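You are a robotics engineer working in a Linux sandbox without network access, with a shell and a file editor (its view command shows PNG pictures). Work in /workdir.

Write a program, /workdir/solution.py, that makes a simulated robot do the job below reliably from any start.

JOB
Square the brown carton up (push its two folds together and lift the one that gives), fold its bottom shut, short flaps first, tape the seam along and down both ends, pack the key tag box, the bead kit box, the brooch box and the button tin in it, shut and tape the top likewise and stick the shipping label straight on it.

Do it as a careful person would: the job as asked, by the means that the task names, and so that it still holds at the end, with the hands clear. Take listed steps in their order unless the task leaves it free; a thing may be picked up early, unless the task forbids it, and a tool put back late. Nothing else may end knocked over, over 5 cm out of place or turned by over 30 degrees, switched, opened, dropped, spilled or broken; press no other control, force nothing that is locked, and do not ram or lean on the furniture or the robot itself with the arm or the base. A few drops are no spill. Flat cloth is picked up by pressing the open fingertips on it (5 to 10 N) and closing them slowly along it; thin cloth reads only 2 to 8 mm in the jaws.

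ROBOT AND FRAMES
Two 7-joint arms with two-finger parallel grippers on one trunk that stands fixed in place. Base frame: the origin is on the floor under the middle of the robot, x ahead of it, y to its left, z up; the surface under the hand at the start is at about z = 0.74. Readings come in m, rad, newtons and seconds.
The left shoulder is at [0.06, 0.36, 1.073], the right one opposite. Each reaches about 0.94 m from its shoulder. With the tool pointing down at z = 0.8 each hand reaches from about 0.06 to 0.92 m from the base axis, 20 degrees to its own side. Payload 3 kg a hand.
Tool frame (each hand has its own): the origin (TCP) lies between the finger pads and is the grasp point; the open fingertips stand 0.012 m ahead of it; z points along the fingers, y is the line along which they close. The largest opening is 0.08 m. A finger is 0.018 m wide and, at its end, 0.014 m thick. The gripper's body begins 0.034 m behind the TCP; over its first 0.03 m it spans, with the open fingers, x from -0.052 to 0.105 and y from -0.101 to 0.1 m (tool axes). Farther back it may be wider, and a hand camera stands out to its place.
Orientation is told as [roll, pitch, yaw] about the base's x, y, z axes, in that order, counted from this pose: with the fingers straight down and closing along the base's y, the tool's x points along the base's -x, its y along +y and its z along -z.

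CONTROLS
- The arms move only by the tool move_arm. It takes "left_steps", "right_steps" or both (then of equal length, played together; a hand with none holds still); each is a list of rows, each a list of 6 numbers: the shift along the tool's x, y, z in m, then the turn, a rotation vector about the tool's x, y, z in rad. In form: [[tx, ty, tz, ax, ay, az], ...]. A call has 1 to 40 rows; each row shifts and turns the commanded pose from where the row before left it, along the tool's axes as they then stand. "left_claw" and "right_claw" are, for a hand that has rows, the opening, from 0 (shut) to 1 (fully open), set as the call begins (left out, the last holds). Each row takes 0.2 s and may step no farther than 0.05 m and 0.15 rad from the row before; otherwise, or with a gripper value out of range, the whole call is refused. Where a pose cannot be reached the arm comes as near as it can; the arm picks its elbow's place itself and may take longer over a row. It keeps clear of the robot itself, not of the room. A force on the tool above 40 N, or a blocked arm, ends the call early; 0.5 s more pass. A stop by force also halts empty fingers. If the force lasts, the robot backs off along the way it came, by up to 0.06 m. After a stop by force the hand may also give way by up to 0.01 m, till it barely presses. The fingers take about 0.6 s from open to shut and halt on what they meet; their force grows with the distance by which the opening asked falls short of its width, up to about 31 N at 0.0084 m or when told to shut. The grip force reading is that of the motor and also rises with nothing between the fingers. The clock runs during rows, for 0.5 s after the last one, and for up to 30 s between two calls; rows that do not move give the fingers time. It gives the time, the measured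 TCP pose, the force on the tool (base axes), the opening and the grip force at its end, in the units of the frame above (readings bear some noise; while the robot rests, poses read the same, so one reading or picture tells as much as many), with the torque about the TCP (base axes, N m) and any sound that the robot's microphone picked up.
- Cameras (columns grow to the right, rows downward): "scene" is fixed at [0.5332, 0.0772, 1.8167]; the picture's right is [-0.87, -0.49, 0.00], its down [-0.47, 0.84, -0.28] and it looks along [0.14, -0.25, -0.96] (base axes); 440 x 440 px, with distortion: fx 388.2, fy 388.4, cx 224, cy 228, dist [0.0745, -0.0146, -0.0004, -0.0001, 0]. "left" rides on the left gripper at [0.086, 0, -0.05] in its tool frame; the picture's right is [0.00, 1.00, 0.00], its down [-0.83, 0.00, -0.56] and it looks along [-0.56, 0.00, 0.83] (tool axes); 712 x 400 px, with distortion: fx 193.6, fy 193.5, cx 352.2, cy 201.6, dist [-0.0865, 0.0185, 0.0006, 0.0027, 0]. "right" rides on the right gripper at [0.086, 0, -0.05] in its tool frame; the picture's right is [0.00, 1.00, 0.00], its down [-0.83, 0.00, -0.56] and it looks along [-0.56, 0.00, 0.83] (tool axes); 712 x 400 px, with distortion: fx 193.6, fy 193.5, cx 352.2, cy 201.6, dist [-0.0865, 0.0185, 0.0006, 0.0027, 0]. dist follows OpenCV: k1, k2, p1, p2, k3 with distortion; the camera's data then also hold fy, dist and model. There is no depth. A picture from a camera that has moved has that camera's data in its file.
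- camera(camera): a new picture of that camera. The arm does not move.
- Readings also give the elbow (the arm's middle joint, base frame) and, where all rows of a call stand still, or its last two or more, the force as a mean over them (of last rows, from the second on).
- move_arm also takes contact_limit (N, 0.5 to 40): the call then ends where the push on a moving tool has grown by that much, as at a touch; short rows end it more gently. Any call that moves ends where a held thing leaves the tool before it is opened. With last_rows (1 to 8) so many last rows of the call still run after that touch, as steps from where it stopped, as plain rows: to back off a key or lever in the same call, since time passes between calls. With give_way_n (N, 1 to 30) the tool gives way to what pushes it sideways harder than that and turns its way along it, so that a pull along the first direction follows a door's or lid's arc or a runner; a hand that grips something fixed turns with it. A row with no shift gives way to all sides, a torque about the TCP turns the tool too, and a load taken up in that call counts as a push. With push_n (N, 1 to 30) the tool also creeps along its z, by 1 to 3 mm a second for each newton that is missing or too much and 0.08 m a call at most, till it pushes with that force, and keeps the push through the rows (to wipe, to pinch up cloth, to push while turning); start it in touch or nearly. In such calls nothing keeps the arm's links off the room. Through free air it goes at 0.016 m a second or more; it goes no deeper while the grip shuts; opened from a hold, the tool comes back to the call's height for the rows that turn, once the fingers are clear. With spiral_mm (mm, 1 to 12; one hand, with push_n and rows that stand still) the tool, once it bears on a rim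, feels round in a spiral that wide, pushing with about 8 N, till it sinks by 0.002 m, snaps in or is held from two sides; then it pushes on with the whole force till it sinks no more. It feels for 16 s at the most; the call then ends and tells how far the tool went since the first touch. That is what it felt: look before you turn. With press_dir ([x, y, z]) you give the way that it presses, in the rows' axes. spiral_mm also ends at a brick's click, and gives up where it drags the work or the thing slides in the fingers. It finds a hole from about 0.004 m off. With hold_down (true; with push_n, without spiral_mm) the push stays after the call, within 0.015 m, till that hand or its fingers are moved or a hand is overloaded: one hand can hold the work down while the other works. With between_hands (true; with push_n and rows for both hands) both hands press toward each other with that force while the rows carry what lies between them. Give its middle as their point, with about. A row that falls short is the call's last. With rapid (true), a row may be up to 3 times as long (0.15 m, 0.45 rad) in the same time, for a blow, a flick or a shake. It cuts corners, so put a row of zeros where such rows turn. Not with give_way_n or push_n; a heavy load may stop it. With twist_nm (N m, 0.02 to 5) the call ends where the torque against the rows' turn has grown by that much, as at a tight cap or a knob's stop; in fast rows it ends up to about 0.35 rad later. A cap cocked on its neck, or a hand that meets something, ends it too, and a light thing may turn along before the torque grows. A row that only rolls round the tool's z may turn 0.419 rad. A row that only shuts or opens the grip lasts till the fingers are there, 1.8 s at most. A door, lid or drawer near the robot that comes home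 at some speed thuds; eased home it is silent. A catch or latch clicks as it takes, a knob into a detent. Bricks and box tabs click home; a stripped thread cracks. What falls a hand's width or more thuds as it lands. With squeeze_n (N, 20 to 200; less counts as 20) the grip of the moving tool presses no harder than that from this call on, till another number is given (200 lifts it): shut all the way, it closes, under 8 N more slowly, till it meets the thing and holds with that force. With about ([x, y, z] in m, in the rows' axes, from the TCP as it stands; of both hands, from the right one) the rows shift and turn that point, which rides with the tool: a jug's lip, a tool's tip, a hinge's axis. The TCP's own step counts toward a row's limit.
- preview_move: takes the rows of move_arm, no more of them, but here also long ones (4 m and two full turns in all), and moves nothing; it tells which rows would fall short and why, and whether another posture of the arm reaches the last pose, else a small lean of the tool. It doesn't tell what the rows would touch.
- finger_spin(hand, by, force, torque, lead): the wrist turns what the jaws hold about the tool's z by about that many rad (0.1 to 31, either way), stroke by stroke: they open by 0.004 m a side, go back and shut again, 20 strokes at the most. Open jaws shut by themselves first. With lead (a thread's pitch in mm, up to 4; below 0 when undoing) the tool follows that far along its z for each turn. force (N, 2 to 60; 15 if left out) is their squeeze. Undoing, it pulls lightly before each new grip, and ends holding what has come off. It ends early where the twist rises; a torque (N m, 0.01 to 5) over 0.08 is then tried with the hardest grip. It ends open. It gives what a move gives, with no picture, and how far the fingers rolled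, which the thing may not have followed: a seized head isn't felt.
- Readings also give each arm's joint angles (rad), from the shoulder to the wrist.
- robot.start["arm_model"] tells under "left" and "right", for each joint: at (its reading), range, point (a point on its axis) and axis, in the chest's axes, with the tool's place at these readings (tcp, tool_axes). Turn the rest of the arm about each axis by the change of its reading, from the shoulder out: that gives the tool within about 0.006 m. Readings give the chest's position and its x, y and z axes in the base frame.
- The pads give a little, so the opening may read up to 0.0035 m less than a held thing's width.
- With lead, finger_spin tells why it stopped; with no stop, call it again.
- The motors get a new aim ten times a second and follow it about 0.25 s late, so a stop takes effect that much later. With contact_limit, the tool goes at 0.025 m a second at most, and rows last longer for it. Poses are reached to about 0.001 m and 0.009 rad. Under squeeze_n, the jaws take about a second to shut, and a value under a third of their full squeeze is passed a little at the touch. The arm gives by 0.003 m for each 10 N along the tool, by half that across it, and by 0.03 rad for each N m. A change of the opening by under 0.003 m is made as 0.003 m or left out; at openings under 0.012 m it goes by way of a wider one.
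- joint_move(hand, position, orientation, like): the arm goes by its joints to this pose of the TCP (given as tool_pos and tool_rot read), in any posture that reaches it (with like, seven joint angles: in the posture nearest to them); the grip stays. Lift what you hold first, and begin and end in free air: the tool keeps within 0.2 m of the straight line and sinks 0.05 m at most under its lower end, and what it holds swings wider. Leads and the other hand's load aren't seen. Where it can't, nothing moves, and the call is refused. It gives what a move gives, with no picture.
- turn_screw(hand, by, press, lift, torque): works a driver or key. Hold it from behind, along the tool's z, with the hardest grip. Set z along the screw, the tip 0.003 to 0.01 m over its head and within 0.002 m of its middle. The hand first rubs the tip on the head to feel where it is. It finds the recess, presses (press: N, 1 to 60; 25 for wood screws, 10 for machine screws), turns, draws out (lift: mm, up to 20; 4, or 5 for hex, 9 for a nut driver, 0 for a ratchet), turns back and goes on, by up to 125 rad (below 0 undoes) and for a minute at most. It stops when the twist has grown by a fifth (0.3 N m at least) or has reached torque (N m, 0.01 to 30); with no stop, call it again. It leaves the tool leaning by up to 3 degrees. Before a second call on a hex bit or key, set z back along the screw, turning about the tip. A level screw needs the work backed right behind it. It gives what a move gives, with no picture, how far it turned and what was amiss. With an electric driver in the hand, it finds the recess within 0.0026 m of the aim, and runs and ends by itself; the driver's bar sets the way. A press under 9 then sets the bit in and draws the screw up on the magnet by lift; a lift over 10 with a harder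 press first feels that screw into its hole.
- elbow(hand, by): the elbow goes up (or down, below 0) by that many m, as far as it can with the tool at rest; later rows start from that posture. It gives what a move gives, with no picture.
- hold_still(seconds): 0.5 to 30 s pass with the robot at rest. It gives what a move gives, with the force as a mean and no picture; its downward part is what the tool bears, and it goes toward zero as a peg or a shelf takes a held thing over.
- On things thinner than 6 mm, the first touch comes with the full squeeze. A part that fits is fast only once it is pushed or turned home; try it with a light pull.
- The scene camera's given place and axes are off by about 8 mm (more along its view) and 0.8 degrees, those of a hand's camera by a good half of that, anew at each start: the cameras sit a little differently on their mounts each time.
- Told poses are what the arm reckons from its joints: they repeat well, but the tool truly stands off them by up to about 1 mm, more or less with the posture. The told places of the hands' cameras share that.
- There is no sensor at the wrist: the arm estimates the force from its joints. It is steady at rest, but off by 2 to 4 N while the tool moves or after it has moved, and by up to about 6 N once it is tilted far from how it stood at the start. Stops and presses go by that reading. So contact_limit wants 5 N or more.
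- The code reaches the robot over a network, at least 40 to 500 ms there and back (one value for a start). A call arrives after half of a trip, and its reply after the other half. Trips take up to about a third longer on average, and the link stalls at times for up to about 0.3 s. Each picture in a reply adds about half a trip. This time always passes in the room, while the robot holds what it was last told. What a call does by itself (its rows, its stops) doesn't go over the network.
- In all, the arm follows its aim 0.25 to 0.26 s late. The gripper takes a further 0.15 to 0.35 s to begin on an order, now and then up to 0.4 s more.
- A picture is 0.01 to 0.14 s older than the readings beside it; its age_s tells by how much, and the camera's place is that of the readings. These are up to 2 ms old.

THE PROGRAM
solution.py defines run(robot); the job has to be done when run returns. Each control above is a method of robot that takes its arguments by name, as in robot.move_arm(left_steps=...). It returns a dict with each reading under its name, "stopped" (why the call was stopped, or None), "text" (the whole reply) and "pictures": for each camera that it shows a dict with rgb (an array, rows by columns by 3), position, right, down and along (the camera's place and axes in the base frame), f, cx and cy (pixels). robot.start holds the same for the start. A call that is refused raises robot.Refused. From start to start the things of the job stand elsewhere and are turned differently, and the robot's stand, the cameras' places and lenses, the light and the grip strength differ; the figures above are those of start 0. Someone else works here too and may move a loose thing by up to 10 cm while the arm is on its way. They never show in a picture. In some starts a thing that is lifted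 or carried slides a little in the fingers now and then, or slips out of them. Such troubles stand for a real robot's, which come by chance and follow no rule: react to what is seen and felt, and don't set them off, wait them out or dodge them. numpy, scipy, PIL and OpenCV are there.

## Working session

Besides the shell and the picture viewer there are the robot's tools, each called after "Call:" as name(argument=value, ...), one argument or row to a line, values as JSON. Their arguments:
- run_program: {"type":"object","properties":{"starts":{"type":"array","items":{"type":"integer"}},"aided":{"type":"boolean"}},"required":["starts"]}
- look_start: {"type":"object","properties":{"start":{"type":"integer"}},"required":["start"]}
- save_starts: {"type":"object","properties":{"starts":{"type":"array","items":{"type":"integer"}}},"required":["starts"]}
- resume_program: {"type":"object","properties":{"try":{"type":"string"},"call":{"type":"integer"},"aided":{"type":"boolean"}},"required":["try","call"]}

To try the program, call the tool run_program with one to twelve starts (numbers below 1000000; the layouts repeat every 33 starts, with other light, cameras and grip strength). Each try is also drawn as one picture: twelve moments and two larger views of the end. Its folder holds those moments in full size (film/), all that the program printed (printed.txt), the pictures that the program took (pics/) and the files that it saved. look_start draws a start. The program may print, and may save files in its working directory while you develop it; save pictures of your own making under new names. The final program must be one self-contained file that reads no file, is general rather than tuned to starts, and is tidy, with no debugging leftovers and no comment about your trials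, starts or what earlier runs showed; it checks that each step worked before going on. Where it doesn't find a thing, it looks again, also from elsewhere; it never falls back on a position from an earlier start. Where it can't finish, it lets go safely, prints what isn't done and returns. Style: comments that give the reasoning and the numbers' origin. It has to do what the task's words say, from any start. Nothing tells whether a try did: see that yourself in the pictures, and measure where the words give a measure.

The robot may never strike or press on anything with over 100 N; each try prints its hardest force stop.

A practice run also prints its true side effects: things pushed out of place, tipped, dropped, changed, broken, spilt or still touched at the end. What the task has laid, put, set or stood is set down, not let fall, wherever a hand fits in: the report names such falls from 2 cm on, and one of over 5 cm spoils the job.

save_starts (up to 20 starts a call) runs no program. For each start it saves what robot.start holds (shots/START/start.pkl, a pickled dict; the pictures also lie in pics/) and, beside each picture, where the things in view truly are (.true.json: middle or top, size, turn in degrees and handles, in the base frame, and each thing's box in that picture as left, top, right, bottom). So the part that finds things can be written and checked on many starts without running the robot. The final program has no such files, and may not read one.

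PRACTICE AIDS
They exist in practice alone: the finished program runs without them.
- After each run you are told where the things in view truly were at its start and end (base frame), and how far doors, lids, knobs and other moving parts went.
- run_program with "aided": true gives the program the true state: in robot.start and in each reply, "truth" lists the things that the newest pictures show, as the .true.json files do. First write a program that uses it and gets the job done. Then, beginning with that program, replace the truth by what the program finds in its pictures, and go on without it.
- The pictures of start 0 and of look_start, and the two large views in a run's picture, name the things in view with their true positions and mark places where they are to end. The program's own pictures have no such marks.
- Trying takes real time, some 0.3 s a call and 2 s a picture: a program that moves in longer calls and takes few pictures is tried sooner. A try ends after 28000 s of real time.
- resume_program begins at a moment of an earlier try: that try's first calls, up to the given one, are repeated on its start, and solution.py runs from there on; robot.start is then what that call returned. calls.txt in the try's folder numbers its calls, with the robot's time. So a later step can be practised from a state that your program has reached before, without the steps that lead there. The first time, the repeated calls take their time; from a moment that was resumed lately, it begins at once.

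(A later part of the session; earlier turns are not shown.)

```bash
cd /workdir; awk '/^STEP 9/{f=1} f' runs/118_start11/log.txt | cut -c1-220 | tail -n +151 | head -80; sed -n 660,668p runs/118_start11/calls.txt | cut -c1-300
```

```text
#771 t1756  R [0.395 -0.26 1.108] F[0.9 0.2 1.6] w0.0799 
#772 t1764 joint_move R [0.605 -0.185 1.1] F[-1.4 1.4 1.5] w0.0799 q[2.05 -0.97 -1.35 1.97 -0.98 1.38 -1.6] 
#773 t1767  L [0.418 -0.054 0.893] F[-1.5 1.1 -0.9] w0.0588 R [0.58 -0.168 0.906] F[-1 0.1 1] w0.0600 
#774 t1769  L [0.419 -0.053 0.823] F[-0.6 0.1 0.8] w0.0588 R [0.581 -0.168 0.836] F[1.3 0.2 1.5] w0.0600 
#775 t1770  L [0.426 -0.06 0.822] F[-15 13.1 -0.2] w0.0588 R [0.573 -0.164 0.837] F[12.7 -7.9 0.7] w0.0600 
#776 t1774  L [0.553 -0.032 0.823] F[5.3 13.3 0.4] w0.0588 R [0.451 -0.18 0.836] F[-9.6 -12 4.7] w0.0600 
#777 t1775  L [0.557 -0.026 0.823] F[-2.2 -0.5 -0.8] w0.0588 R [0.444 -0.189 0.836] F[-0.4 0.8 0.5] w0.0600 
#778 t1777  L [0.56 -0.021 0.892] F[-1.6 0.7 -0.3] w0.0588 R [0.442 -0.193 0.906] F[0.7 -0.7 -1.6] w0.0600 
#779 t1779  R [0.442 -0.193 1.1] F[0.4 0.5 0.2] w0.0600 
#780 t1782 joint_move R [0.5 -0.293 1.107] F[-1.8 0.5 0.4] w0.0600 q[1.35 -0.92 -1.1 2.35 -0.5 1.19 -1] 
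#781 t1785  L [0.395 0.04 1.106] F[-0.5 1.6 -0.3] w0.0588 
#782 t1787  L [0.395 0.04 1.106] F[-0.7 1.8 -0.3] w0.0799 R [0.5 -0.293 1.107] F[-0.5 1.7 -0.3] w0.0799 
  SEE#784 box at [0.5 -0.11 -34.603] skew -2 flaps [87 84 93 93] e -0.8 -1.9 -1.1 s0.68 true z0.792 [90 90 90 90] walls [90 90 90]
#785 t1789  L [0.364 -0.016 1.101] F[-0.5 0.3 -1.5] w0.0799 
#786 t1792  R [0.633 -0.204 1.1] F[0.1 0.5 -0.4] w0.0799 
#787 t1794  L [0.388 -0.032 0.893] F[-1.2 2.6 -0.5] w0.0588 R [0.608 -0.187 0.906] F[-0.6 1.9 2.8] w0.0600 
#788 t1797  L [0.388 -0.033 0.823] F[-0.2 0.5 -0.2] w0.0588 R [0.608 -0.186 0.836] F[-0.5 0 0.9] w0.0600 
#789 t1798  L [0.396 -0.039 0.822] F[-14.1 11.2 -0.2] w0.0588 R [0.6 -0.183 0.837] F[11.9 -7.8 -0.3] w0.0602 
#790 t1800  L [0.425 -0.009 0.822] F[-9.4 13.8 -0.7] w0.0588 R [0.573 -0.21 0.837] F[7.7 -8.2 0.7] w0.0602 
#791 t1801  L [0.418 -0.001 0.824] F[0.3 -0.6 -1.3] w0.0588 R [0.578 -0.216 0.837] F[-1.4 2.1 -0.7] w0.0600 
#792 t1803  L [0.415 0.003 0.893] F[-2.3 1 -2.9] w0.0588 R [0.581 -0.22 0.906] F[-1.6 0.3 1] w0.0600 
#793 t1806  R [0.496 -0.292 1.107] F[0.7 1.4 0.9] w0.0600 
#794 t1808  L [0.414 0.004 0.961] F[-0.7 1.4 -2] w0.0588 
#795 t1808  L [0.415 0.005 0.965] F[-0.9 1.2 -1.8] w0.0588 
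  SEE#797 box at [0.502 -0.111 -53.486] skew -1 flaps [86 86 92 91] e -0.3 -2.7 -0.4 s0.69 true z0.792 [90 90 90 90] walls [90 90 90]
#798 t1813  R [0.611 -0.394 1.1] F[-2.1 0.5 1.9] w0.0600 
#799 t1814  L [0.414 0.005 0.97] F[-1.2 0 -1.6] w0.0588 
FAILED taping the top Hindered('the left hand fell short') arrive:309 < move:290 < prepare:359 < tape:1548 < watched:2005
  TRUTH#800  btf=90 bw=90 ftf=90 ltf=90 lw=90 rtf=90 rw=90 carton [0.564, -0.062, 0.792] yaw -54.0 tilt 90 gun [0.649, -0.376, 0.769] yaw 1.0 tilt 0
#801 t1816  L [0.414 0.005 0.969] F[-1.2 -0.2 -1.6] w0.0730 
#802 t1817  L [0.411 0.009 0.978] F[-2.4 -0.2 -2] w0.0730 
#803 t1818  L [0.411 0.01 0.986] F[-1.5 1.1 -3.3] w0.0730 
#804 t1822  R [0.497 -0.294 1.107] F[-0.3 0.2 -0.1] w0.0600 
#805 t1823  L [0.41 0.011 0.992] F[-1.9 1.4 -2.7] w0.0730 
  SEE#807 box at [0.502 -0.111 -53.458] skew -1 flaps [86 85 92 89] e -0.6 -2.6 -0.3 s0.67 true z0.792 [90 90 90 90] walls [90 90 90]
  CHECK#807 taped -1 True share 1.00
  CHECK#807 taped 1 False share 0.23
#808 t1828  R [0.611 -0.394 1.1] F[-2.2 1.3 0.2] w0.0600 
#809 t1829  L [0.41 0.012 0.998] F[-2.8 2.3 -2.5] w0.0730 
FAILED taping the top Hindered('the left hand fell short') arrive:309 < move:290 < prepare:359 < tape:1548 < watched:2005
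  TRUTH#810  btf=90 bw=90 ftf=90 ltf=90 lw=90 rtf=90 rw=90 carton [0.564, -0.062, 0.792] yaw -54.0 tilt 90 gun [0.649, -0.376, 0.769] yaw 1.0 tilt 0
GAVE UP
660 1520.4 s move_arm
661 1521.8 s move_arm
662 1525.5 s move_arm
663 1528.3 s move_arm
664 1528.6 s camera
665 1531.0 s move_arm
666 1532.1 s move_arm
667 1532.4 s camera
668 1533.7 s move_arm
```

```bash
cd /workdir; awk '/^STEP 5/{f=1} f' runs/118_start28/log.txt | cut -c1-230 | sed -n '40,175p'
```

```text
#209 t452  R [0.716 -0.243 1.112] F[-1.7 0.6 -5.7] w0.0219 
#210 t454  R [0.716 -0.243 1.112] F[-1.7 0.1 -5.3] w0.0219 
#211 t455  R [0.716 -0.243 1.109] F[-1.8 0.5 -4.9] w0.0219 
#212 t456  R [0.716 -0.243 1.107] F[-1.9 1.2 -2] w0.0219 
#213 t457  R [0.716 -0.243 1.105] F[-1.3 0.9 2.1] w0.0219 >> heard: rip
#214 t461  R [0.646 -0.151 1.105] F[0 0.8 2.2] w0.0219 >> heard: rip, rip
#215 t464  R [0.692 -0.21 1.2] F[-1 1 -4.9] w0.0219 >> heard: snap
  INHAND#216 after [1.9 0.2 -1.6] tilt 90 told 90.1
#217 t468  R [0.788 -0.412 1.077] F[-1.4 0.8 -0.1] w0.0000 >> heard: thud | stopped in row 15 (right hand): the held thing left the tool; the commanded pose is now the measured one
FAILED taping the bottom Slipped('what was held has left the hand') arrive:305 < move:290 < put_gun:1615 < tape:1553 < watched:2005
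  TRUTH#218  bbf=90 btf=0 bw=90 fbf=90 ftf=1 lbf=90 ltf=0 lw=90 rbf=90 rw=90 carton [0.555, -0.155, 0.866] yaw -53.0 tilt 90
#219 t469  L [0.56 -0.037 0.934] F[-0.5 -1 2.8] w0.0799 
#220 t472  L [0.547 -0.021 1.014] F[-0.9 0.2 1.1] w0.0799 
#221 t473  R [0.788 -0.412 1.077] F[-1.6 1.5 0.4] w0.0140 
#222 t475  R [0.772 -0.433 1.152] F[-0.9 0.9 -1.9] w0.0140 
#223 t482  L [0.511 0.038 1.179] F[1.3 -1.1 -0.2] w0.0799 
#224 t486  R [0.613 -0.294 1.18] F[0.1 -0.7 -0.1] w0.0140 
#225 t488  L [0.511 0.038 1.179] F[-1 -1.3 0.8] w0.0799 R [0.612 -0.294 1.18] F[0 -0.9 0.2] w0.0799 
  SEE#227 box at [0.617 -0.111 -52.5] skew -2 flaps [87 87 89 91] e 0.4 -1.9 1.4 s0.57 true z0.866 [90 90 90 90] walls [90 90 90]
#228 t491  L [0.435 0.319 1.16] F[0 -0.8 -0.7] w0.0799 
#229 t492  L [0.435 0.319 1.16] F[-0.4 -0.3 -0.2] w0.0799 
#230 t496  R [0.602 -0.277 1.105] F[-0.6 0.2 0.4] w0.0799 
#231 t497  R [0.602 -0.277 1.105] F[-0.4 0.5 0.1] w0.0799 
#233 t500  R [0.627 -0.469 1.104] F[-0.9 0.6 0.4] w0.0799 
#234 t501  R [0.627 -0.469 1.104] F[-0.4 0.3 0.5] w0.0799 
#236 t502  R [0.627 -0.469 1.104] F[-0.6 0.1 0.4] w0.0799 
#237 t507 joint_move R [0.666 -0.511 1.104] F[-0.3 -0.5 0.4] w0.0799 q[-2.66 -0.47 2.12 1.58 0.7 1.53 -2.21] 
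#238 t509  R [0.747 -0.539 1.104] F[-0.5 -0.6 0.4] w0.0799 
  SEE#239 fallen [0.733 -0.486 0.769] ypr [94 -2 179] s0.53 true ([0.734, -0.484, 0.767], 94.0, 176)
#240 t513  R [0.666 -0.511 1.104] F[0.4 -0.9 0.9] w0.0799 
#241 t518 joint_move R [0.536 -0.414 1.104] F[-0.3 -1.5 0.4] w0.0799 q[-1.97 0.91 2.09 2.41 -1.07 1.17 0.98] 
#242 t519  R [0.536 -0.414 1.104] F[-0.4 -1.6 0.8] w0.0799 
#244 t522  R [0.561 -0.606 1.104] F[-0.3 0.5 -0.2] w0.0799 
#245 t523  R [0.561 -0.606 1.104] F[-0.1 0.7 -0.4] w0.0799 
#247 t525  R [0.612 -0.623 1.104] F[-1 -0.1 -0.2] w0.0799 
#248 t527  R [0.714 -0.684 1.104] F[1.2 0.3 -0.1] w0.0799 
  SEE#249 fallen [0.736 -0.485 0.766] ypr [93 -1 173] s0.58 true ([0.734, -0.484, 0.767], 94.0, 176)
  PLAN grip [-0.045 -0.016 0] z [-0 0 1] laid ypr [-121 0 -180]
#250 t533  R [0.612 -0.623 1.103] F[-0.5 -0.3 0.9] w0.0799 
#251 t539 joint_move R [0.703 -0.53 1.1] F[0.6 -0.7 -0.7] w0.0799 q[0.21 0.32 -0.55 1.65 0.24 1.11 1.11] 
#252 t541  R [0.711 -0.533 0.843] F[0.4 -0.1 0.8] w0.0799 
#253 t542  R [0.715 -0.533 0.824] F[-0.2 -0.2 2.2] w0.0799 
#254 t543  R [0.726 -0.533 0.794] F[0.1 -0.4 -0.1] w0.0799 >> stopped in row 5 (right hand): the force on the tool passed its limit at 55 N (the readings are from after the stop); the commanded pose is now the measured one
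FAILED taping the bottom Trouble('stopped in row 5 (right hand): the force on the tool passed its limit at 55 N (the readings are from after the  arrive:307 < move:290 < grip_gun:1582 < fetch_gun:1641 < tape:1538
  TRUTH#255  fbf=90 ftf=1 rbf=90 rtf=-1 rw=90 carton [0.555, -0.155, 0.866] yaw -53.0 tilt 90 gun [0.736, -0.487, 0.767] yaw 96.0 tilt 176
#256 t544  R [0.726 -0.534 0.796] F[0 0 0] w0.0799 
#257 t547  R [0.72 -0.535 0.885] F[1 0.5 -0.1] w0.0799 
#258 t554  R [0.618 -0.294 1.182] F[0.2 -0.6 -0.2] w0.0799 
#259 t557  L [0.511 0.039 1.18] F[-0.7 -0.2 0.4] w0.0799 
#260 t559  L [0.511 0.038 1.18] F[-1 0.2 0] w0.0799 R [0.618 -0.294 1.182] F[0.1 0.4 0.1] w0.0799 
  SEE#262 box at [0.617 -0.111 -52.322] skew -2 flaps [87 82 89 91] e 0.2 -2.2 1.5 s0.59 true z0.866 [90 90 90 90] walls [90 90 90]
#263 t562  L [0.434 0.32 1.16] F[-0.6 -2.8 0.2] w0.0799 
#264 t563  L [0.434 0.319 1.16] F[-0.6 -1.7 0.3] w0.0799 
#265 t567  R [0.605 -0.277 1.106] F[0.5 0 1] w0.0799 
#266 t568  R [0.605 -0.277 1.106] F[0.5 0.3 1.1] w0.0799 
#268 t570  R [0.629 -0.469 1.106] F[-0.2 1.3 0.2] w0.0799 
#269 t571  R [0.629 -0.469 1.106] F[-0.4 1.1 0.4] w0.0799 
#271 t572  R [0.629 -0.469 1.106] F[-0.4 1 0.4] w0.0799 
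#272 t576 joint_move R [0.666 -0.51 1.104] F[0.3 -0.4 0.5] w0.0799 q[0.4 1.67 -2.25 1.54 2.03 2.52 -2.4] 
#273 t578  R [0.78 -0.55 1.105] F[0.3 -0.4 0.6] w0.0799 
  SEE#274 fallen [0.707 -0.688 0.765] ypr [-85 2 -177] s0.45 true ([0.725, -0.492, 0.767], 95.0, 176)
#275 t583  R [0.666 -0.511 1.105] F[0.3 -0.8 0.3] w0.0799 
#276 t588 joint_move R [0.509 -0.616 1.104] F[-0.3 0.3 -0.3] w0.0799 q[0.81 -0.82 -1.16 2.33 -0.93 1 0.46] 
#277 t589  R [0.509 -0.616 1.104] F[-0.2 0.5 -0.3] w0.0799 
#279 t591  R [0.535 -0.808 1.104] F[0.1 0.5 -0.4] w0.0799 
#280 t592  R [0.535 -0.808 1.104] F[0.2 0 -0.4] w0.0799 
#282 t593  R [0.535 -0.808 1.104] F[0.2 0.1 -0.4] w0.0799 
#283 t599 joint_move R [0.53 -0.732 1.104] F[0.1 -0.2 2.5] w0.0799 q[-0.03 1.66 -2.27 1.48 1.88 2.6 -2.89] 
#284 t600  R [0.614 -0.81 1.104] F[0.8 0.2 -0.3] w0.0799 
  SEE#285 fallen [0.724 -0.493 0.768] ypr [89 1 -180] s0.44 true ([0.722, -0.494, 0.767], 94.0, 176)
#286 t605  R [0.53 -0.732 1.105] F[1.6 -0.5 0.2] w0.0799 
#287 t618 joint_move R [0.526 -0.421 1.105] F[-0.8 0 0.9] w0.0799 q[-1.99 0.96 2.11 2.44 -1.09 1.2 0.98] 
#288 t618  R [0.526 -0.421 1.105] F[-0.8 -0.2 0.6] w0.0799 
#290 t620  R [0.526 -0.421 1.105] F[-0.9 -0.2 0.6] w0.0799 
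#291 t626 joint_move R [0.552 -0.614 1.104] F[0 0.8 0.4] w0.0799 q[1.02 -0.73 -1.37 2.11 -0.49 1.03 -0.75] 
#292 t627  R [0.552 -0.614 1.104] F[0 0.6 -0.1] w0.0799 
#294 t628  R [0.552 -0.614 1.104] F[0 0.5 0.1] w0.0799 
#295 t632 joint_move R [0.608 -0.631 1.104] F[0.4 -0.2 1.7] w0.0799 q[-0.55 0.28 -0.01 1.59 0.3 1.46 -2.19] 
#296 t633  R [0.709 -0.694 1.103] F[0.5 -0.9 -1.4] w0.0799 
  SEE#297 fallen [0.706 -0.5 0.773] ypr [91 -2 178] s0.42 true ([0.705, -0.5, 0.767], 92.0, 174)
  PLAN grip [-0.07 -0.017 0] z [0.47 0 0.88] laid ypr [-121 15 -85]
#298 t639  R [0.607 -0.63 1.104] F[0.9 0 0.5] w0.0799 
#299 t644 joint_move R [0.63 -0.577 1.1] F[0.3 -0.4 0] w0.0799 q[-1.11 0.39 0.71 1.6 0.24 1.45 1.08] 
#300 t646  R [0.69 -0.611 0.84] F[0 0.7 1] w0.0799 
#301 t647  R [0.69 -0.601 0.822] F[-1.1 0.2 0.9] w0.0799 
#302 t649  R [0.691 -0.571 0.77] F[-0.7 -0.6 1.4] w0.0799 
#303 t650  R [0.691 -0.571 0.77] F[-1.1 -0.9 1.2] w0.0219 
#304 t652  R [0.691 -0.57 0.799] F[0 -1 -5] w0.0219 
#305 t660  R [0.792 -0.43 0.867] F[-2.6 1.8 -3.8] w0.0219 
#306 t663  R [0.793 -0.43 0.849] F[-2.4 2.3 -3.4] w0.0219 >> stopped in row 10 (right hand): the force on the tool changed by as much as was asked; the commanded pose now lies on the row's line, as far along as the tool got
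#307 t664  R [0.793 -0.43 0.848] F[-2.4 2.7 -1.1] w0.0362 
#308 t666  R [0.739 -0.402 0.85] F[-2.9 0.6 -1] w0.0799 
#309 t668  R [0.738 -0.404 1.1] F[-2.5 1.6 0.1] w0.0799 
#310 t672 joint_move R [0.596 -0.422 1.104] F[0.2 0.4 0.7] w0.0799 q[-1.74 0.89 1.92 2.23 -1.13 1.19 0.97] 
#311 t673  R [0.596 -0.422 1.104] F[0.1 0.4 0.8] w0.0799 
#313 t676  R [0.621 -0.614 1.104] F[0.3 1.2 -0.6] w0.0799 
#314 t677  R [0.621 -0.614 1.104] F[0.2 1.2 -0.6] w0.0799 
#316 t678  R [0.621 -0.614 1.104] F[0.2 1 -0.8] w0.0799 
#317 t682 joint_move R [0.622 -0.606 1.104] F[1.2 0.4 0.1] w0.0799 q[-2.65 -0.83 1.66 1.52 1.02 1.83 -2.53] 
#318 t684  R [0.666 -0.632 1.104] F[0.1 -0.8 0.9] w0.0799 
  SEE#319 fallen [0.749 -0.501 0.826] ypr [-96 51 -85] s0.55 true ([0.748, -0.502, 0.827], -96.0, 90)
  PLAN grip [0.004 0.019 0] z [0.94 -0.34 -0] laid ypr [0 0 52]
#320 t695  R [0.622 -0.607 1.104] F[0.2 0.5 0.5] w0.0799 
#321 t702 joint_move R [0.698 -0.431 1.1] F[-0.7 -1 1.2] w0.0799 q[1.14 1.2 -1.54 1.64 0.18 1.24 1.49] 
#322 t704  R [0.748 -0.425 0.929] F[0.2 -0.8 1.6] w0.0799 >> the right forearm leant on something, up to 43 N | hardest press of base, trunk or arm so far: 35 N | stopped in row 7 (right hand): the arm was blocked (forearm on some
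FAILED taping the bottom Trouble('stopped in row 7 (right hand): the arm was blocked (forearm on something outside); the commanded pose is now th arrive:307 < move:290 < fetch_gun:1640 < tape:1538 < watched:2005
  TRUTH#323  bbf=90 btf=3 bw=90 fbf=91 ftf=-2 rbf=96 rtf=-1 rw=90 carton [0.559, -0.155, 0.869] yaw -53.0 tilt 90 gun [0.748, -0.502, 0.827] yaw -96.0 tilt 90
#324 t706  R [0.748 -0.425 0.929] F[0.3 -0.9 1.6] w0.0799 >> the right forearm leant on something, up to 8 N | hardest press of base, trunk or arm so far: 35 N
#325 t708  R [0.75 -0.399 1.003] F[0 -1.1 -0.6] w0.0799 >> the right forearm leant on something, up to 8 N | hardest press of base, trunk or arm so far: 35 N
#326 t709  R [0.695 -0.41 1.099] F[-0.4 -0.2 0.4] w0.0799 >> hardest press of base, trunk or arm so far: 35 N
#327 t714 joint_move R [0.616 -0.294 1.18] F[0.5 0 -0.5] w0.0799 q[1.54 -0.26 -1.41 1.85 0.1 1.28 -1.46] >> hardest press of base, trunk or arm so far: 35 N
#328 t717  L [0.513 0.041 1.179] F[-0.5 -0.7 0.2] w0.0799 >> hardest press of base, trunk or arm so far: 35 N
#329 t719  L [0.512 0.038 1.179] F[-0.3 -0.8 -0.5] w0.0799 R [0.616 -0.295 1.18] F[0.9 0.6 0.6] w0.0799 >> hardest press of base, trunk or arm so far: 35 N
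  SEE#331 box at [0.619 -0.11 -52.008] skew -1 flaps [87 81 89 91] e -0.2 -1.3 1.9 s0.62 true z0.866 [96 97 90 91] walls [90 90 90]
#332 t723  L [0.436 0.318 1.16] F[0.1 -0.6 -0.4] w0.0799 >> hardest press of base, trunk or arm so far: 35 N
#333 t724  L [0.434 0.32 1.16] F[0.2 -0.6 -0.4] w0.0799 >> hardest press of base, trunk or arm so far: 35 N
#334 t728  R [0.607 -0.275 1.104] F[-0.7 0.1 -0.7] w0.0799 >> hardest press of base, trunk or arm so far: 35 N
#335 t729  R [0.607 -0.275 1.104] F[-1.1 -0.3 -0.8] w0.0799 >> hardest press of base, trunk or arm so far: 35 N
#337 t733  R [0.632 -0.466 1.104] F[-0.2 0.2 0.8] w0.0799 >> hardest press of base, trunk or arm so far: 35 N
#338 t734  R [0.632 -0.466 1.104] F[-0.4 0.2 0.8] w0.0799 >> hardest press of base, trunk or arm so far: 35 N
#340 t736  R [0.632 -0.466 1.104] F[-0.3 0.3 0.8] w0.0799 >> hardest press of base, trunk or arm so far: 35 N
#341 t742 joint_move R [0.666 -0.507 1.104] F[0.3 0.7 -0.1] w0.0799 q[-2.47 -0.98 1.52 1.53 1.21 1.9 -2.42] >> hardest press of base, trunk or arm so far: 35 N
#342 t744  R [0.748 -0.536 1.104] F[-0.1 -0.6 0.6] w0.0799 >> hardest press of base, trunk or arm so far: 35 N
  SEE#343 fallen [0.75 -0.502 0.825] ypr [-96 50 -87] s0.63 true ([0.748, -0.502, 0.827], -96.0, 90)
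#344 t748  R [0.667 -0.508 1.104] F[1 -0.6 0.1] w0.0799 >> hardest press of base, trunk or arm so far: 35 N
#345 t753 joint_move R [0.553 -0.43 1.104] F[0.3 -0.6 0.8] w0.0799 q[-1.89 0.96 2.03 2.35 -1.13 1.22 0.97] >> hardest press of base, trunk or arm so far: 35 N
#346 t754  R [0.553 -0.43 1.104] F[0.3 -0.5 0.8] w0.0799 >> hardest press of base, trunk or arm so far: 35 N
#348 t755  R [0.553 -0.43 1.104] F[0.5 -0.4 1] w0.0799 >> hardest press of base, trunk or arm so far: 35 N
#349 t762 joint_move R [0.578 -0.622 1.104] F[0.2 0.1 0.3] w0.0799 q[1.04 -0.14 -1.55 2.04 0.22 0.96 -1.24] >> hardest press of base, trunk or arm so far: 35 N
#350 t763  R [0.578 -0.622 1.104] F[0.3 0 0.3] w0.0799 >> hardest press of base, trunk or arm so far: 35 N
#352 t764  R [0.578 -0.622 1.104] F[-0.1 0.1 0.5] w0.0799 >> hardest press of base, trunk or arm so far: 35 N
#353 t768 joint_move R [0.61 -0.626 1.104] F[0.4 1.9 0.8] w0.0799 q[-0.5 0.28 -0.05 1.6 0.31 1.46 -2.19] >> hardest press of base, trunk or arm so far: 35 N
#354 t770  R [0.714 -0.689 1.103] F[-0.2 -0.1 0.9] w0.0799 >> hardest press of base, trunk or arm so far: 35 N
  SEE#355 fallen [0.749 -0.5 0.825] ypr [-95 51 -87] s0.54 true ([0.748, -0.502, 0.827], -96.0, 90)
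  PLAN grip [0.004 0.019 0] z [0.94 -0.34 0] laid ypr [0 0 52]
#356 t781  R [0.61 -0.626 1.104] F[0.4 -0.9 0] w0.0799 >> hardest press of base, trunk or arm so far: 35 N
```

```bash
cd /workdir; cat src/d_eyes.py
```

```text
# ---------------------------------------------------------------- seeing
# A colour is told by its tint: the logarithms of red over green and of blue over green, less the table's.
# That takes out shade and the camera's colour cast. The tints below were measured on the things.

TINTS = {'table': (0, 0), 'white': (0.125, -0.13), 'brown': (0.34, -0.445), 'green': (-0.15, -0.23),
         'purple': (0.29, 0.23), 'pink': (0.45, 0.01), 'yellow': (0.23, -0.545), 'red': (1.13, -0.23),
         'orange': (0.58, -1.12)}
CELL = 0.005
GRID = np.stack(np.meshgrid(np.arange(0.3, 1.1, CELL), np.arange(-0.85, 0.6, CELL), indexing='ij'), -1)
PADS = vec(0, 0.0325, 0.1018)           # the middle between the open fingers' pads in a rightly set camera's frame
CUBE = np.array([(x, y, z) for x in (-1, 1) for y in (-1, 1) for z in (-1, 1)])


def block(frame, middle, half):
    return at(frame, middle + CUBE * half)


def drum(frame, middle, radius, half):
    return at(frame, [middle + vec(radius * cosd(a), radius * sind(a), z) for a in range(0, 360, 15)
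                      for z in (-half, half)])


def carton_shape(box, skew=0., upper=(0, 0, 0, 0), lower=(0, 0, 0, 0)):
    """The walls and flaps, with the end walls turned by `skew` and the flaps folded in by those angles."""
    panels, across = [], vec(sind(skew), cosd(skew), 0)
    for (x, y), *folds in zip(FLAPS.values(), upper, lower):
        middle = vec(x * (END - CARD / 2), 0, 0) + y * (SIDE - CARD / 2) * across
        along, half = (across, SIDE) if x else (vec(1, 0, 0), END)
        outward = np.cross(along, UP) * (x or -y)
        panels.append(block(box @ pose(middle, axes(UP, along)), 0, (half, CARD / 2, HGT / 2)))
        for fold, up in zip(folds, (UP, -UP)):
            flap = pose(middle + up * HGT / 2, axes(up * cosd(fold) - outward * sind(fold), along))
            panels.append(block(box @ flap, UP * FLAP / 2, (half - CARD, CARD / 2, FLAP / 2)))
    return panels


def flat_shape(flat):
    """The walls, and the flaps, which are a little narrower. It rests 2 degrees open, which lifts the right fold."""
    fold, crease, gap = (LEN + WID) / 2, (LEN - WID) / 2, WID * sind(2)
    return [at(flat, [(x, y, z) for y in (-half, half) for x, z in (
        (-fold - beyond, 0), (-fold - beyond, 2 * CARD), (-crease, 2 * CARD + gap), (fold + beyond, 2 * CARD + gap),
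        (fold + beyond, gap), (crease, 0))]) for beyond, half in ((0.002, HGT / 2), (-0.001, HGT / 2 + FLAP))]


def gun_shape(gun):
    return [block(gun, HANDLE, (0.0665, 0.011, 0.014)),
            drum(gun, ROLL, ROLL_RADIUS, 0.025)]


class View:
    """A picture from a hand's camera."""

    def __init__(self, hand, picture, mounts, table=None):
        self.hand, self.mounts, self.found = hand, mounts, {}
        self.told = pose(picture['position'], axes(picture['along'], picture['right']))
        self.focal, self.middle = vec(picture['f'], picture['fy']), vec(picture['cx'], picture['cy'])
        self.lens = picture['dist']
        logs = np.log(cv2.GaussianBlur(np.asarray(picture['rgb'], np.float32), (0, 0), 0.7) + 4)
        colours = np.dstack([logs[..., 0] - logs[..., 1], logs[..., 2] - logs[..., 1], logs.mean(2)])
        if table is None:
            # The table is the bluest of what fills much of the middle of the work area.
            seen = self.read(colours, self.pixels(np.insert(GRID[52:110, 50:250], 2, TABLE, 2))).reshape(-1, 3)
            seen = seen[np.isfinite(seen[:, 0])]
            table = np.median(seen[seen[:, 1] - seen[:, 0] > np.median(seen[:, 1] - seen[:, 0])], 0)
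        self.table, self.tint, self.light = table, (colours - table)[..., :2], np.exp(colours[..., 2] - table[2])

    def bearings(self, points, mounts=None):
        """Where the points lie on a plane 1 m before the camera."""
        mount = (mounts or self.mounts)[self.hand]
        local = at(inv(self.told @ placed(PADS + mount[:3], Rotation.from_rotvec(mount[3:]).as_matrix(), PADS)), points)
        return local[..., :2] / np.maximum(local[..., 2:], 1e-3)

    def pixels(self, points, mounts=None):
        x, y = np.moveaxis(self.bearings(points, mounts), -1, 0)
        k1, k2, p1, p2, k3 = self.lens
        r2 = x * x + y * y
        gain = 1 + r2 * (k1 + r2 * (k2 + r2 * k3))
        return self.middle + self.focal * np.stack([x * gain + 2 * p1 * x * y + p2 * (r2 + 2 * x * x),
                                                    y * gain + 2 * p2 * x * y + p1 * (r2 + 2 * y * y)], -1)

    @staticmethod
    def read(image, pixels):
        """The image's values at a table of pixels; not a number outside it."""
        return cv2.remap(np.asarray(image, np.float32), np.clip(pixels, -9, 9999).astype(np.float32), None,
                         cv2.INTER_LINEAR, borderValue=(np.nan,) * 4)

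    def shows(self, colour):
        """Where the picture is nearer to that colour than to any other."""
        if not self.found:
            nearest = np.argmin([((self.tint - tint) ** 2).sum(2) for tint in TINTS.values()], 0)
            self.found = {name: nearest == i for i, name in enumerate(TINTS)}
            # Black has any tint. It is told from shade by being less than half as bright as things near it.
            self.found['black'] = self.light < 0.42 * ndimage.maximum_filter(self.light, 41)
        return self.found[colour]

    def toward(self, *colours):
        """How far each pixel lies on the way from the table's colour to one of those."""
        return np.max([self.tint @ vec(*TINTS[name]) / np.sum(np.square(TINTS[name])) for name in colours], 0)

    def outline(self, solids):
        """Points on the outline of convex solids, as weights of their corners, and the outward directions."""
        corners, first = np.vstack(solids), np.cumsum([0] + [len(solid) for solid in solids])
        plane = self.bearings(corners) * self.focal
        hulls = [n + cv2.convexHull(plane[n:m].astype(np.float32), returnPoints=False)[:, 0]
                 for n, m in zip(first, first[1:])]
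        begin, end = np.concatenate(hulls), np.concatenate([np.roll(hull, -1) for hull in hulls])
        lengths = np.linalg.norm(plane[end] - plane[begin], axis=1) + 1e-9
        outward = (plane[end] - plane[begin])[:, ::-1] * (1, -1) / lengths[:, None]
        counts = np.minimum(np.round(lengths / 4), 60).astype(int)
        edge = np.repeat(np.arange(len(begin)), counts)
        share = ((np.arange(len(edge)) - np.repeat(np.cumsum(counts) - counts, counts) + 0.5) / counts[edge])[:, None]
        ends = np.eye(len(corners))[begin[edge]], np.eye(len(corners))[end[edge]]
        weights = (1 - share) * ends[0] + share * ends[1]
        # A point is on the outline if the place 1.5 pixels outside it lies in no solid.
        beyond = (self.bearings(weights @ corners) * self.focal + 1.5 * outward[edge]) @ outward.T
        beyond -= (plane[begin] * outward).sum(1)
        free = (np.maximum.reduceat(beyond, np.cumsum([0] + [len(hull) for hull in hulls[:-1]]), 1) > 0).all(1)
        way = self.pixels((weights + 0.01 * (ends[1] - ends[0])) @ corners) - self.pixels(weights @ corners)
        return weights[free], (way[:, ::-1] * (1, -1) / np.linalg.norm(way + 1e-12, axis=1)[:, None])[free]

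    def edges(self, solids, evidence, reach):
        """Seeks the edge, where `evidence` falls from 1 to 0, within `reach` steps of each outline point. A step
        is a pixel, or 0.002 m where that is more. Gives the points' weights, their outward steps, by how many
        of those the edges lie out, and how many were sought."""
        weights, outward = self.outline(solids)
        if not len(weights):
            return weights, outward, np.zeros(0), 0
        points, steps = weights @ np.vstack(solids), np.arange(-reach - 3, reach + 4)
        zoom = np.maximum(1, 0.002 * self.focal[0] / np.linalg.norm(points - self.told[:3, 3], axis=1))[:, None]
        profile = self.read(evidence, self.pixels(points)[:, None] + (outward * zoom)[:, None] * steps[:, None])
        stretch = np.lib.stride_tricks.sliding_window_view(profile, 6, 1)
        inner, here, after, outer = stretch[..., :3].max(2), stretch[..., 2], stretch[..., 3], stretch[..., 3:].min(2)
        half = (inner + outer) / 2
        crossing = (inner > 0.65) & (here >= half) & (after < half) & (outer < 0.3 * np.maximum(inner, 1))
        offsets = np.where(crossing, steps[2:-3] + (here - half) / np.where(crossing, here - after, 1), np.inf)
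        offsets = offsets[np.arange(len(offsets)), np.abs(offsets).argmin(1)]
        hit = np.isfinite(offsets)
        return weights[hit], (outward / zoom)[hit], offsets[hit], np.isfinite(profile[:, reach + 3]).sum()


def fit(views, evidence, shape, guess, doubt, reaches=(16, 10, 6, 4, 3, 2), calibrate=False):
    """Changes the numbers `guess`, each uncertain by its `doubt`, till the outline of shape(numbers) lies on the
    edges in the views. Gives the numbers and the share of the outline that lies within a pixel of an edge.
    One more number is fitted, the fringe that blur adds to an outline, and on demand the cameras' mounts."""
    mounts, size = views[0].mounts, len(guess)
    if calibrate:
        guess, doubt = np.r_[(guess, *mounts.values())], np.r_[doubt, np.tile(np.repeat((0.0002, 0.006), 3), 2)]
    guess, doubt = np.r_[guess, 0], np.r_[doubt, 0.2]
    numbers, support = guess, 0.

    def mounted(trial):
        return dict(zip(HANDS, trial[size:-1].reshape(2, 6))) if calibrate else mounts

    def outwardness(trial):
        corners = np.vstack(shape(trial[:size]))
        return trial[-1] + np.concatenate([(view.pixels(weights @ corners, mounted(trial)) * outward).sum(1)
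                                           for view, (weights, outward, _, _) in zip(views, found)])

    for reach in reaches:
        solids = shape(numbers[:size])
        found = [view.edges(solids, image, reach) for view, image in zip(views, evidence)]
        offsets, before = np.concatenate([edges[2] for edges in found]) - numbers[-1], outwardness(numbers)
        if len(offsets) < 8:
            return numbers[:size], 0.
        slopes = np.column_stack([(outwardness(numbers + step) - before) * 100 for step in np.diag(doubt / 100)])
        change = np.zeros(len(numbers))
        for _ in range(6):
            # Edges far off the outline belong to something else, and weigh little.
            weighted = slopes.T / (1 + ((offsets - slopes @ change) / (reach / 4)) ** 2)
            change = np.linalg.solve(weighted @ slopes + np.eye(len(numbers)),
                                     weighted @ offsets - (numbers - guess) / doubt)
        numbers = numbers + change * doubt
        mounts.update(mounted(numbers))
        support = np.sum(np.abs(offsets - slopes @ change) < 1) / sum(edges[3] for edges in found)
    return numbers[:size], support


def best_fit(views, evidence, shape, guesses, doubt):
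    tried = [fit(views, evidence, shape, guess, doubt, (16, 8, 4, 2)) for guess in guesses]
    return fit(views, evidence, shape, max(tried, key=lambda result: result[1])[0], doubt, (4, 3, 2))


def share_of(views, colours, height):
    """For each place of GRID at that height, the share of the views that show one of the colours there."""
    layers = []
    for view in views:
        pixels = view.pixels(np.insert(GRID, 2, height, 2))
        aside, down = np.moveaxis((pixels - view.middle) / view.focal, -1, 0)
        hidden = (down > 0.28) & (np.abs(aside) > 0.28) | (down > 0.8)      # by the open fingers, by the hand
        hidden |= np.linalg.norm(GRID - view.told[:2, 3], axis=2) > 0.65     # too far off to tell
        layers.append(np.where(hidden, np.nan, view.read(np.any([view.shows(name) for name in colours], 0), pixels)))
    return np.nansum(layers, 0) / np.maximum(np.isfinite(layers).sum(0), 1)


def camera_shift(views):
    """How far the camera of these views sits off its told place. What is dark in all of them is the pads of the
    open fingers, 0.08 m apart; their inner and upper edges give the middle between them."""
    light, view, corners = np.max([view.light for view in views], 0), views[0], []
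    for side in (-1, 1):
        left, top = (view.middle + (88 * side - 42, 35)).astype(int)
        window = light[top:top + 100, left:left + 85]
        rows, columns = np.nonzero(largest(ndimage.binary_opening(window < 1.45 * np.percentile(window, 6), iterations=2)))
        corners.append((left + side * (side * columns).min(), top + rows.min()))
    rays = cv2.undistortPoints(((corners - view.middle) / view.focal)[:, None], np.eye(3), np.array(view.lens))[:, 0]
    shift = PADS - 0.08 / (rays[1, 0] - rays[0, 0]) * np.r_[rays.mean(0), 1]
    return shift if np.linalg.norm(shift) < 0.018 and abs(rays[1, 1] - rays[0, 1]) < 0.02 else np.zeros(3)


def largest(mask):
    parts = ndimage.label(mask)[0]
    return parts == np.bincount(parts[mask], minlength=2)[1:].argmax() + 1


def find_table(views):
    """The places of GRID on the table. What lies on it may cut its bare surface into several parts."""
    parts = ndimage.label(ndimage.binary_opening(share_of(views, ['table'], TABLE) > 0.45, iterations=3))[0]
    bare = (parts > 0) & (np.bincount(parts.ravel())[parts] * CELL ** 2 > 0.015)
    hull = cv2.convexHull(np.argwhere(bare)[:, ::-1].astype(np.int32))
    return cv2.fillConvexPoly(np.zeros(bare.shape, np.uint8), hull, 1) > 0


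def find_leaflet(views, table, label):
    """The room that the leaflet takes, as a box, if there is one. All views agree on white along its foot."""
    white = (share_of(views, ['white'], TABLE) > 0.75) & ndimage.binary_erosion(table, iterations=4)
    white &= np.linalg.norm(GRID - label[:2, 3], axis=2) > 0.16
    foot = GRID[ndimage.binary_opening(white, np.ones((2, 20)))]        # longer than any label on the goods
    if not len(foot):
        return []
    low, high = foot.min(0), foot.max(0)
    frame = pose((low[0], (low[1] + high[1]) / 2, TABLE), turn((0, 1, 0), 15))      # it leans back
    return [(frame @ pose((0.15, 0, 0.2)), (0.15, (high[1] - low[1]) / 2, 0.25))]


def patches(views, colour, height, size):
    return ndimage.gaussian_filter(share_of(views, [colour], height), 0.4 * size / CELL)


def peaks(score, region):
    """The two or three places that score best in the region or up to 0.04 m outside it."""
    tops = (score == ndimage.maximum_filter(score, 15)) & ndimage.binary_dilation(region, iterations=8)
    best = np.argsort(-score[tops])[:3]
    return [place for place, value in zip(GRID[tops][best], score[tops][best]) if value >= 0.2 * score[tops].max()]


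def located(views, evidence, shape, height, guesses, least, calibrate=False):
    """The level pose at that height in which a rigid shape fits the views, or None if it has less support than
    `least`. Many views agree less well than one, but they don't agree by chance either, so less is asked of them."""
    def placed_shape(numbers):
        return shape(level(*numbers[:2], height, numbers[2]))
    if not guesses:
        return None
    numbers, support = best_fit(views, evidence, placed_shape, guesses, (0.03, 0.03, 20))
    if calibrate and support > 0.1:
        numbers, support = fit(views, evidence, placed_shape, numbers, (0.03, 0.03, 20), calibrate=True)
    return level(*numbers[:2], height, numbers[2]) if support >= least / len(views) ** 0.25 else None


def find_flat(views, table, calibrate=False):
    evidence = [view.toward('brown') for view in views]
    places = peaks(patches(views, 'brown', TABLE + 0.01, 0.25), table)[:1]
    flat = located(views, evidence, flat_shape, TABLE,
                   [(*place, yaw) for place in places for yaw in range(-180, 0, 15)], 0.15)
    if flat is None:
        return None

    # The dark slits between the upper flaps lie a short wall's width from the fold that gives.
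    def slit_light(frame):
        points = at(frame, [[((WID - LEN) / 2 + x, y, 0.012) for x in sweep(-0.008, 0.008, 0.001)]
                            for y in (-0.11, -0.09, -0.07, 0.07, 0.09, 0.11)])
        lines = np.vstack([view.read(view.light, view.pixels(points)) for view in views])
        return np.nanmean(lines.min(1) / lines.max(1))
    flat = min((flat, flat @ level(0, 0, 0, 180)), key=slit_light)
    return located(views, evidence, flat_shape, TABLE, [(*flat[:2, 3], heading(flat[:3, 0]))], 0.3, calibrate)


def find_good(views, table, name):
    colour, half = GOODS[name]
    places = peaks(patches(views, colour, TABLE + 1.6 * half[2], 2 * half[0]), table)
    if name == 'button tin':
        # The tin's side mirrors the table; only the yellow paper on its lid stands out.
        return located(views, [view.toward(colour) for view in views],
                       lambda tin: [drum(tin, UP * half[2], 0.0235, 0.0003)], TABLE + half[2],
                       [(*place, 0) for place in places], 0.6)
    return located(views, [np.linalg.norm(view.tint, axis=2) / 0.24 for view in views],
                   lambda good: [block(good, 0, half)], TABLE + half[2],
                   [(*place, yaw) for place in places for yaw in range(-90, 90, 20)], 0.6)


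def find_gun(views, table):
    rolls = peaks(patches(views, 'orange', TABLE + 0.04, 0.11) * patches(views, 'red', TABLE + 0.055, 0.07), table)
    guesses = [(*(roll - (turn(UP, yaw) @ ROLL)[:2]), yaw) for roll in rolls[:1] for yaw in range(-180, 180, 15)]
    return located(views, [1.3 * view.toward('red', 'orange') for view in views], gun_shape, TABLE + GUN_MIDDLE,
                   guesses, 0.42)


def find_fallen_gun(views, table):
    """The gun however it lies or stands. Its handle is one of the straight bars on which the views agree to be red."""
    def frame(numbers):
        return placed(numbers[:3], Rotation.from_euler('ZYX', numbers[3:], degrees=True).as_matrix(), HANDLE)
    heights = TABLE + sweep(0.02, 0.25, 0.01)
    red = np.dstack([share_of(views, ['red'], height) * table for height in heights])
    cells = np.argwhere(red > max(red.max() - 0.4, 0.3))
    if not len(cells):
        return None
    middles = np.c_[GRID[tuple(cells[:, :2].T)], heights[cells[:, 2]]][::len(cells) // 1500 + 1]
    reds = [ndimage.gaussian_filter(1. * view.shows('red'), 2) for view in views]

    def redness(yaw, pitch):
        bars = middles[:, None] + np.outer(sweep(-0.06, 0.06, 0.012), frame((0, 0, 0, yaw, pitch, 0))[:3, 0])
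        return np.nansum([view.read(image, view.pixels(bars)) for view, image in zip(views, reds)], (0, 2))
    ways = list(product(range(0, 180, 10), range(-60, 61, 15)))
    scores, guesses = np.array([redness(*way) for way in ways]), []
    for _ in range(3):
        way, best = np.unravel_index(scores.argmax(), scores.shape)
        (yaw, pitch), middle = ways[way], middles[best]
        guesses += [(*middle, *ahead, roll) for ahead in ((yaw, pitch), (yaw + 180, -pitch)) for roll in range(0, 360, 30)]
        scores[:, np.linalg.norm(middles - middle, axis=1) < 0.07] = 0
    numbers, support = best_fit(views, [1.3 * view.toward('red', 'orange') for view in views],
                                lambda numbers: gun_shape(frame(numbers)), guesses, (0.02, 0.02, 0.02, 10, 10, 15))
    return frame(numbers) if support >= 0.4 and gun_points(frame(numbers))[:, 2].min() > TABLE - 0.015 else None


def find_label(views, table):
    """The label on its feeder, with x running away from the robot: the feeder holds the near end out."""
    blank, dark = patches(views, 'white', LABEL_HEIGHT, 0.05), patches(views, 'black', LABEL_HEIGHT, 0.11)
    places = peaks(blank ** 3 * dark ** 1.5, table)
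    # Closing the print up leaves a blank sheet, and the feeder has a third of the paper's brightness.
    sheets = [ndimage.grey_closing(view.light, 3) for view in views]
    evidence = [(sheet / ndimage.maximum_filter(sheet, 15) - 0.33) / 0.67 for sheet in sheets]
    return located(views, evidence, lambda frame: [block(frame, 0, (*LABEL, 0.0002))], LABEL_HEIGHT,
                   [(*place, yaw) for place in places for yaw in range(-75, 90, 15)], 0.5)


def find_carton(views, frame_of, guess, uppers, lower):
    """The squared-up carton near the level pose `guess`; frame_of(level pose, skew) gives the box's frame, and
    `uppers` are the ways in which the upper flaps may stand, the likeliest first. Gives the level pose, the skew
    and the flaps' angles, or None."""
    def shape(numbers):
        return carton_shape(frame_of(level(*numbers[:2], guess[2, 3], numbers[2]), numbers[3]), numbers[3],
                            numbers[4:], lower)
    evidence, doubt = [view.toward('brown') for view in views], (0.03, 0.03, 15, 8, 5, 5, 5, 5)
    firsts = [np.r_[guess[:2, 3], heading(guess[:3, 0]), 0, upper] for upper in uppers]
    # A flap that stands before other card makes no difference to the outline, and then the likeliest way counts.
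    tried = [fit(views, evidence, shape, first, doubt) for first in firsts]
    numbers, support = max(tried, key=lambda result: result[1] + 0.03 * (result is tried[0]))
    if support < 0.4:
        shifts = [(x, y, 0, 0, 0, 0, 0, 0) for x in sweep(-0.1, 0.1, 0.05) for y in sweep(-0.1, 0.1, 0.05)]
        numbers, support = best_fit(views, evidence, shape, [first + shift for first in firsts for shift in shifts], doubt)
    return (level(*numbers[:2], guess[2, 3], numbers[2]), numbers[3], numbers[4:]) if support >= 0.3 else None


def taped(views, box, end):
    """Whether tape lies on both sides of that half of the seam. It is redder than the card by 0.2, except where a
    lamp is mirrored in it, which is never at the same place in two views."""
    points = at(box, [[(end * x, y, TOP) for x in sweep(0, 0.1, 0.01)] for y in (-0.008, 0.008, -0.05, 0.05)])
    reds = [view.read(view.tint[..., 0], view.pixels(points)) for view in views]
    return np.any([red[:2] > red[2:] + 0.07 for red in reds], 0).mean() > 0.85


def in_box(view, box, name):
    """How many square millimetres of the box's opening show the colour of one of the goods."""
    x, y = np.meshgrid(sweep(-0.085, 0.085, 0.001), sweep(-0.068, 0.068, 0.001))
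    layer = view.read(view.shows(GOODS[name][0]), view.pixels(at(box, np.dstack([x, y, 0 * x + HGT / 2]))))
    return ndimage.binary_opening(layer > 0.5).sum()


def on_feeder(view, label):
    """Whether the label is still in its place. The bare feeder is half as bright as the table, the paper is brighter."""
    points = [[(x, y, 0) for x in sweep(-0.02, 0.05, 0.005)] for y in sweep(-0.03, 0.03, 0.005)]
    return np.nanmedian(view.read(view.light, view.pixels(at(label, points)))) > 0.8


def find_stuck_label(views, goal):
    """The label on the box. Paper and print are bluer than card and tape."""
    card, paper = TINTS['brown'][1], TINTS['white'][1]
    return located(views, [np.clip((view.tint[..., 1] - card) / (paper - card), 0, 1) for view in views],
                   lambda frame: [block(frame, 0, (*LABEL, 0.0002))], goal[2, 3], [(*goal[:2, 3], heading(goal[:3, 0]))], 0.5)
```

```bash
cd /workdir; ls runs/118_start28 runs/118_start28/pics | head -80; cat v.py; cat kk.py; cat rec.py; cat tmp/f2.py
```

```text
runs/118_start28:
calls.txt
film
film.png
log.txt
pics
printed.txt
record.pkl
solution.py
state_00.pkl
state_01.pkl
state_02.pkl
state_03.pkl
state_04.pkl
state_05.pkl

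runs/118_start28/pics:
000_left.json
000_left.png
000_right.json
000_right.png
000_scene.json
000_scene.png
006_left.json
006_left.png
007_right.json
007_right.png
015_left.json
015_left.png
016_right.json
016_right.png
022_left.json
022_left.png
023_right.json
023_right.png
031_left.json
031_left.png
047_left.json
047_left.png
051_left.json
051_left.png
066_left.json
066_left.png
081_left.json
081_left.png
097_left.json
097_left.png
098_right.json
098_right.png
107_left.json
107_left.png
108_right.json
108_right.png
113_left.json
113_left.png
114_right.json
114_right.png
136_left.json
136_left.png
137_right.json
137_right.png
150_left.json
150_left.png
151_right.json
151_right.png
169_right.json
169_right.png
170_left.json
170_left.png
186_right.json
186_right.png
187_left.json
187_left.png
196_right.json
196_right.png
197_left.json
197_left.png
206_right.json
206_right.png
207_left.json
import sys, numpy as np
from PIL import Image, ImageDraw
# usage: v.py out cols scale file[:x0,y0,x1,y1][:r180] ...
out,cols,scale=sys.argv[1],int(sys.argv[2]),float(sys.argv[3])
ims=[]
for f in sys.argv[4:]:
    p=f.split(':'); im=Image.open(p[0]).convert('RGB')
    for q in p[1:]:
        if q[0]=='r': im=im.rotate(int(q[1:]),expand=True)
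        else: im=im.crop(tuple(map(int,q.split(','))))
    im=im.resize((int(im.width*scale),int(im.height*scale)),Image.LANCZOS)
    ImageDraw.Draw(im).text((3,3),p[0].split('/')[-1],fill='yellow')
    ims.append(im)
w=max(i.width for i in ims);h=max(i.height for i in ims)
o=Image.new('RGB',(w*cols,h*((len(ims)+cols-1)//cols)))
for k,i in enumerate(ims): o.paste(i,(w*(k%cols),h*(k//cols)))
o.save(out)
import os,glob; os.chdir('/workdir/tmp')
for f in sorted(glob.glob('/workdir/src/[a-z]_*.py')): exec(compile(open(f).read(),f,'exec'))
np.set_printoptions(precision=3,suppress=True,linewidth=170)
def show(h,q,path,every=4):
    tr=list(follow(h,q,path))
    for Q,P,F in tr[::every]+tr[-1:]: print(Q[0],'E',P[0,3],'W',P[0,4],'%.2f@%d'%(F.min(),F.argmin()+1))
exec(open('/workdir/kk.py').read())
import pickle,sys,json,re
from PIL import Image
def load(run,skips=range(4)):
    """records of a run, each with its Views"""
    d=glob.glob('/workdir/runs/%s'%run)[0]; R=pickle.load(open(d+'/record.pkl','rb'))
    files=sorted(glob.glob(d+'/pics/*.png'),key=lambda f:int(f.split('/')[-1].split('_')[0]))
    later=[f for f in files if not f.split('/')[-1].startswith('000')]
    total=max(k for r in R for k in r['ordinals'])
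    hands=[(k,p[1]) for r in R for p,k in zip(r['pics'],r['ordinals']) if p[0]]
    for skip in skips:
        if all(k+skip<len(later) and h in later[k+skip].split('/')[-1] for k,h in hands): break
    later=later[skip:]
    order=sorted({p for r in R for p in r['pics'] if p[0]})
    name={}
    for r in R:
        for p,k in zip(r['pics'],r.get('ordinals',[])): 
            if p[0]: name[p]=later[k]
    for k,p in enumerate(order): name.setdefault(p,later[k] if k<len(later) else None)
    cache={}
    for r in R:
        r['files']=[name[p] if p[0] else d+'/pics/000_%s.png'%p[1] for p in r['pics']]
    return R
def views(r):
    out=[]; m={h:x.copy() for h,x in r['mounts'].items()}
    for f,(n,h) in zip(r['files'],r['pics']):
        assert h in f,(f,h)
        p=json.load(open(f[:-4]+'.json')); p['rgb']=np.array(Image.open(f).convert('RGB')); out.append(View(h,p,m,r['tables'][h]))
    return out
def overlay(v,ev,solids,pad=25,scale=4):
    uv=v.pixels(np.vstack(solids)); x0,y0=np.maximum(uv.min(0).astype(int)-pad,0); x1,y1=np.minimum(uv.max(0).astype(int)+pad,(712,400))
    b=cv2.applyColorMap(np.clip(ev*200,0,255).astype(np.uint8),cv2.COLORMAP_TURBO)[y0:y1,x0:x1,::-1] if ev.ndim==2 else ev[y0:y1,x0:x1]
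    b=cv2.resize(b,None,fx=scale,fy=scale,interpolation=0)
    for p in v.pixels(v.outline(solids)[0]@np.vstack(solids)): cv2.circle(b,tuple(((p+0.5-(x0,y0))*scale).astype(int)),2 if scale>2 else 1,(255,255,255),-1)
    return b
def sheet(ims,cols,name='a.png'):
    h=max(i.shape[0] for i in ims); w=max(i.shape[1] for i in ims); o=np.zeros((h*((len(ims)+cols-1)//cols),w*cols,3),np.uint8)
    for k,i in enumerate(ims): o[h*(k//cols):h*(k//cols)+i.shape[0],w*(k%cols):w*(k%cols)+i.shape[1]]=i
    Image.fromarray(o).save(name)
exec(open('/workdir/kk.py').read())
import pickle,time,sys
def job_of(run,step=5):
    S=pickle.load(open('/workdir/runs/%s/state_%02d.pkl'%(run,step),'rb'))
    job=Job.__new__(Job); job.__dict__.update(S['job']); job.arms=Arms.__new__(Arms); job.arms.fixtures=job.fixtures(); return job
def rests(x,y,yaw):
    out={}
    for name,(r,p) in dict(flat=(0,0),over=(180,0),e2=(-90,-20.4),e1=(90,6.7)).items():
        T=pose((x,y,0.8),Rotation.from_euler('ZYX',(yaw,p,r),degrees=True).as_matrix())
        out[name]=raised(T,TABLE+(0.004 if r%180==0 else 0)-gun_points(T)[:,2].min())
    return out
if __name__=='__main__':
  for run in ('111_start13','111_start18'):
    job=job_of(run); job.box=level(*job.site,ON_FLAPS,TAPE_YAW); print(run,job.front,job.gun[:3,3],[at(F,(-.15,0,-.2)) for F,h in job.leaflet])
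    for x,y in ((0.79,-0.44),(0.65,-0.4)):
      for yaw in range(-180,180,45):
        line=''
        for name,gun in rests(x,y,yaw).items():
            t=time.time()
            try:
                P=job.way_home(gun); g=inv(gun)@P[1]; laid=P[-2]@inv(g); line+=' %s f%.3f x%.3f'%(name,laid[2,3]-job.gun[2,3],g[0,3])
            except Trouble: line+=' %s NONE         '%name
            line+=' (%.0fs)'%(time.time()-t)
        print(x,y,'%4d'%yaw,line,flush=True)
```

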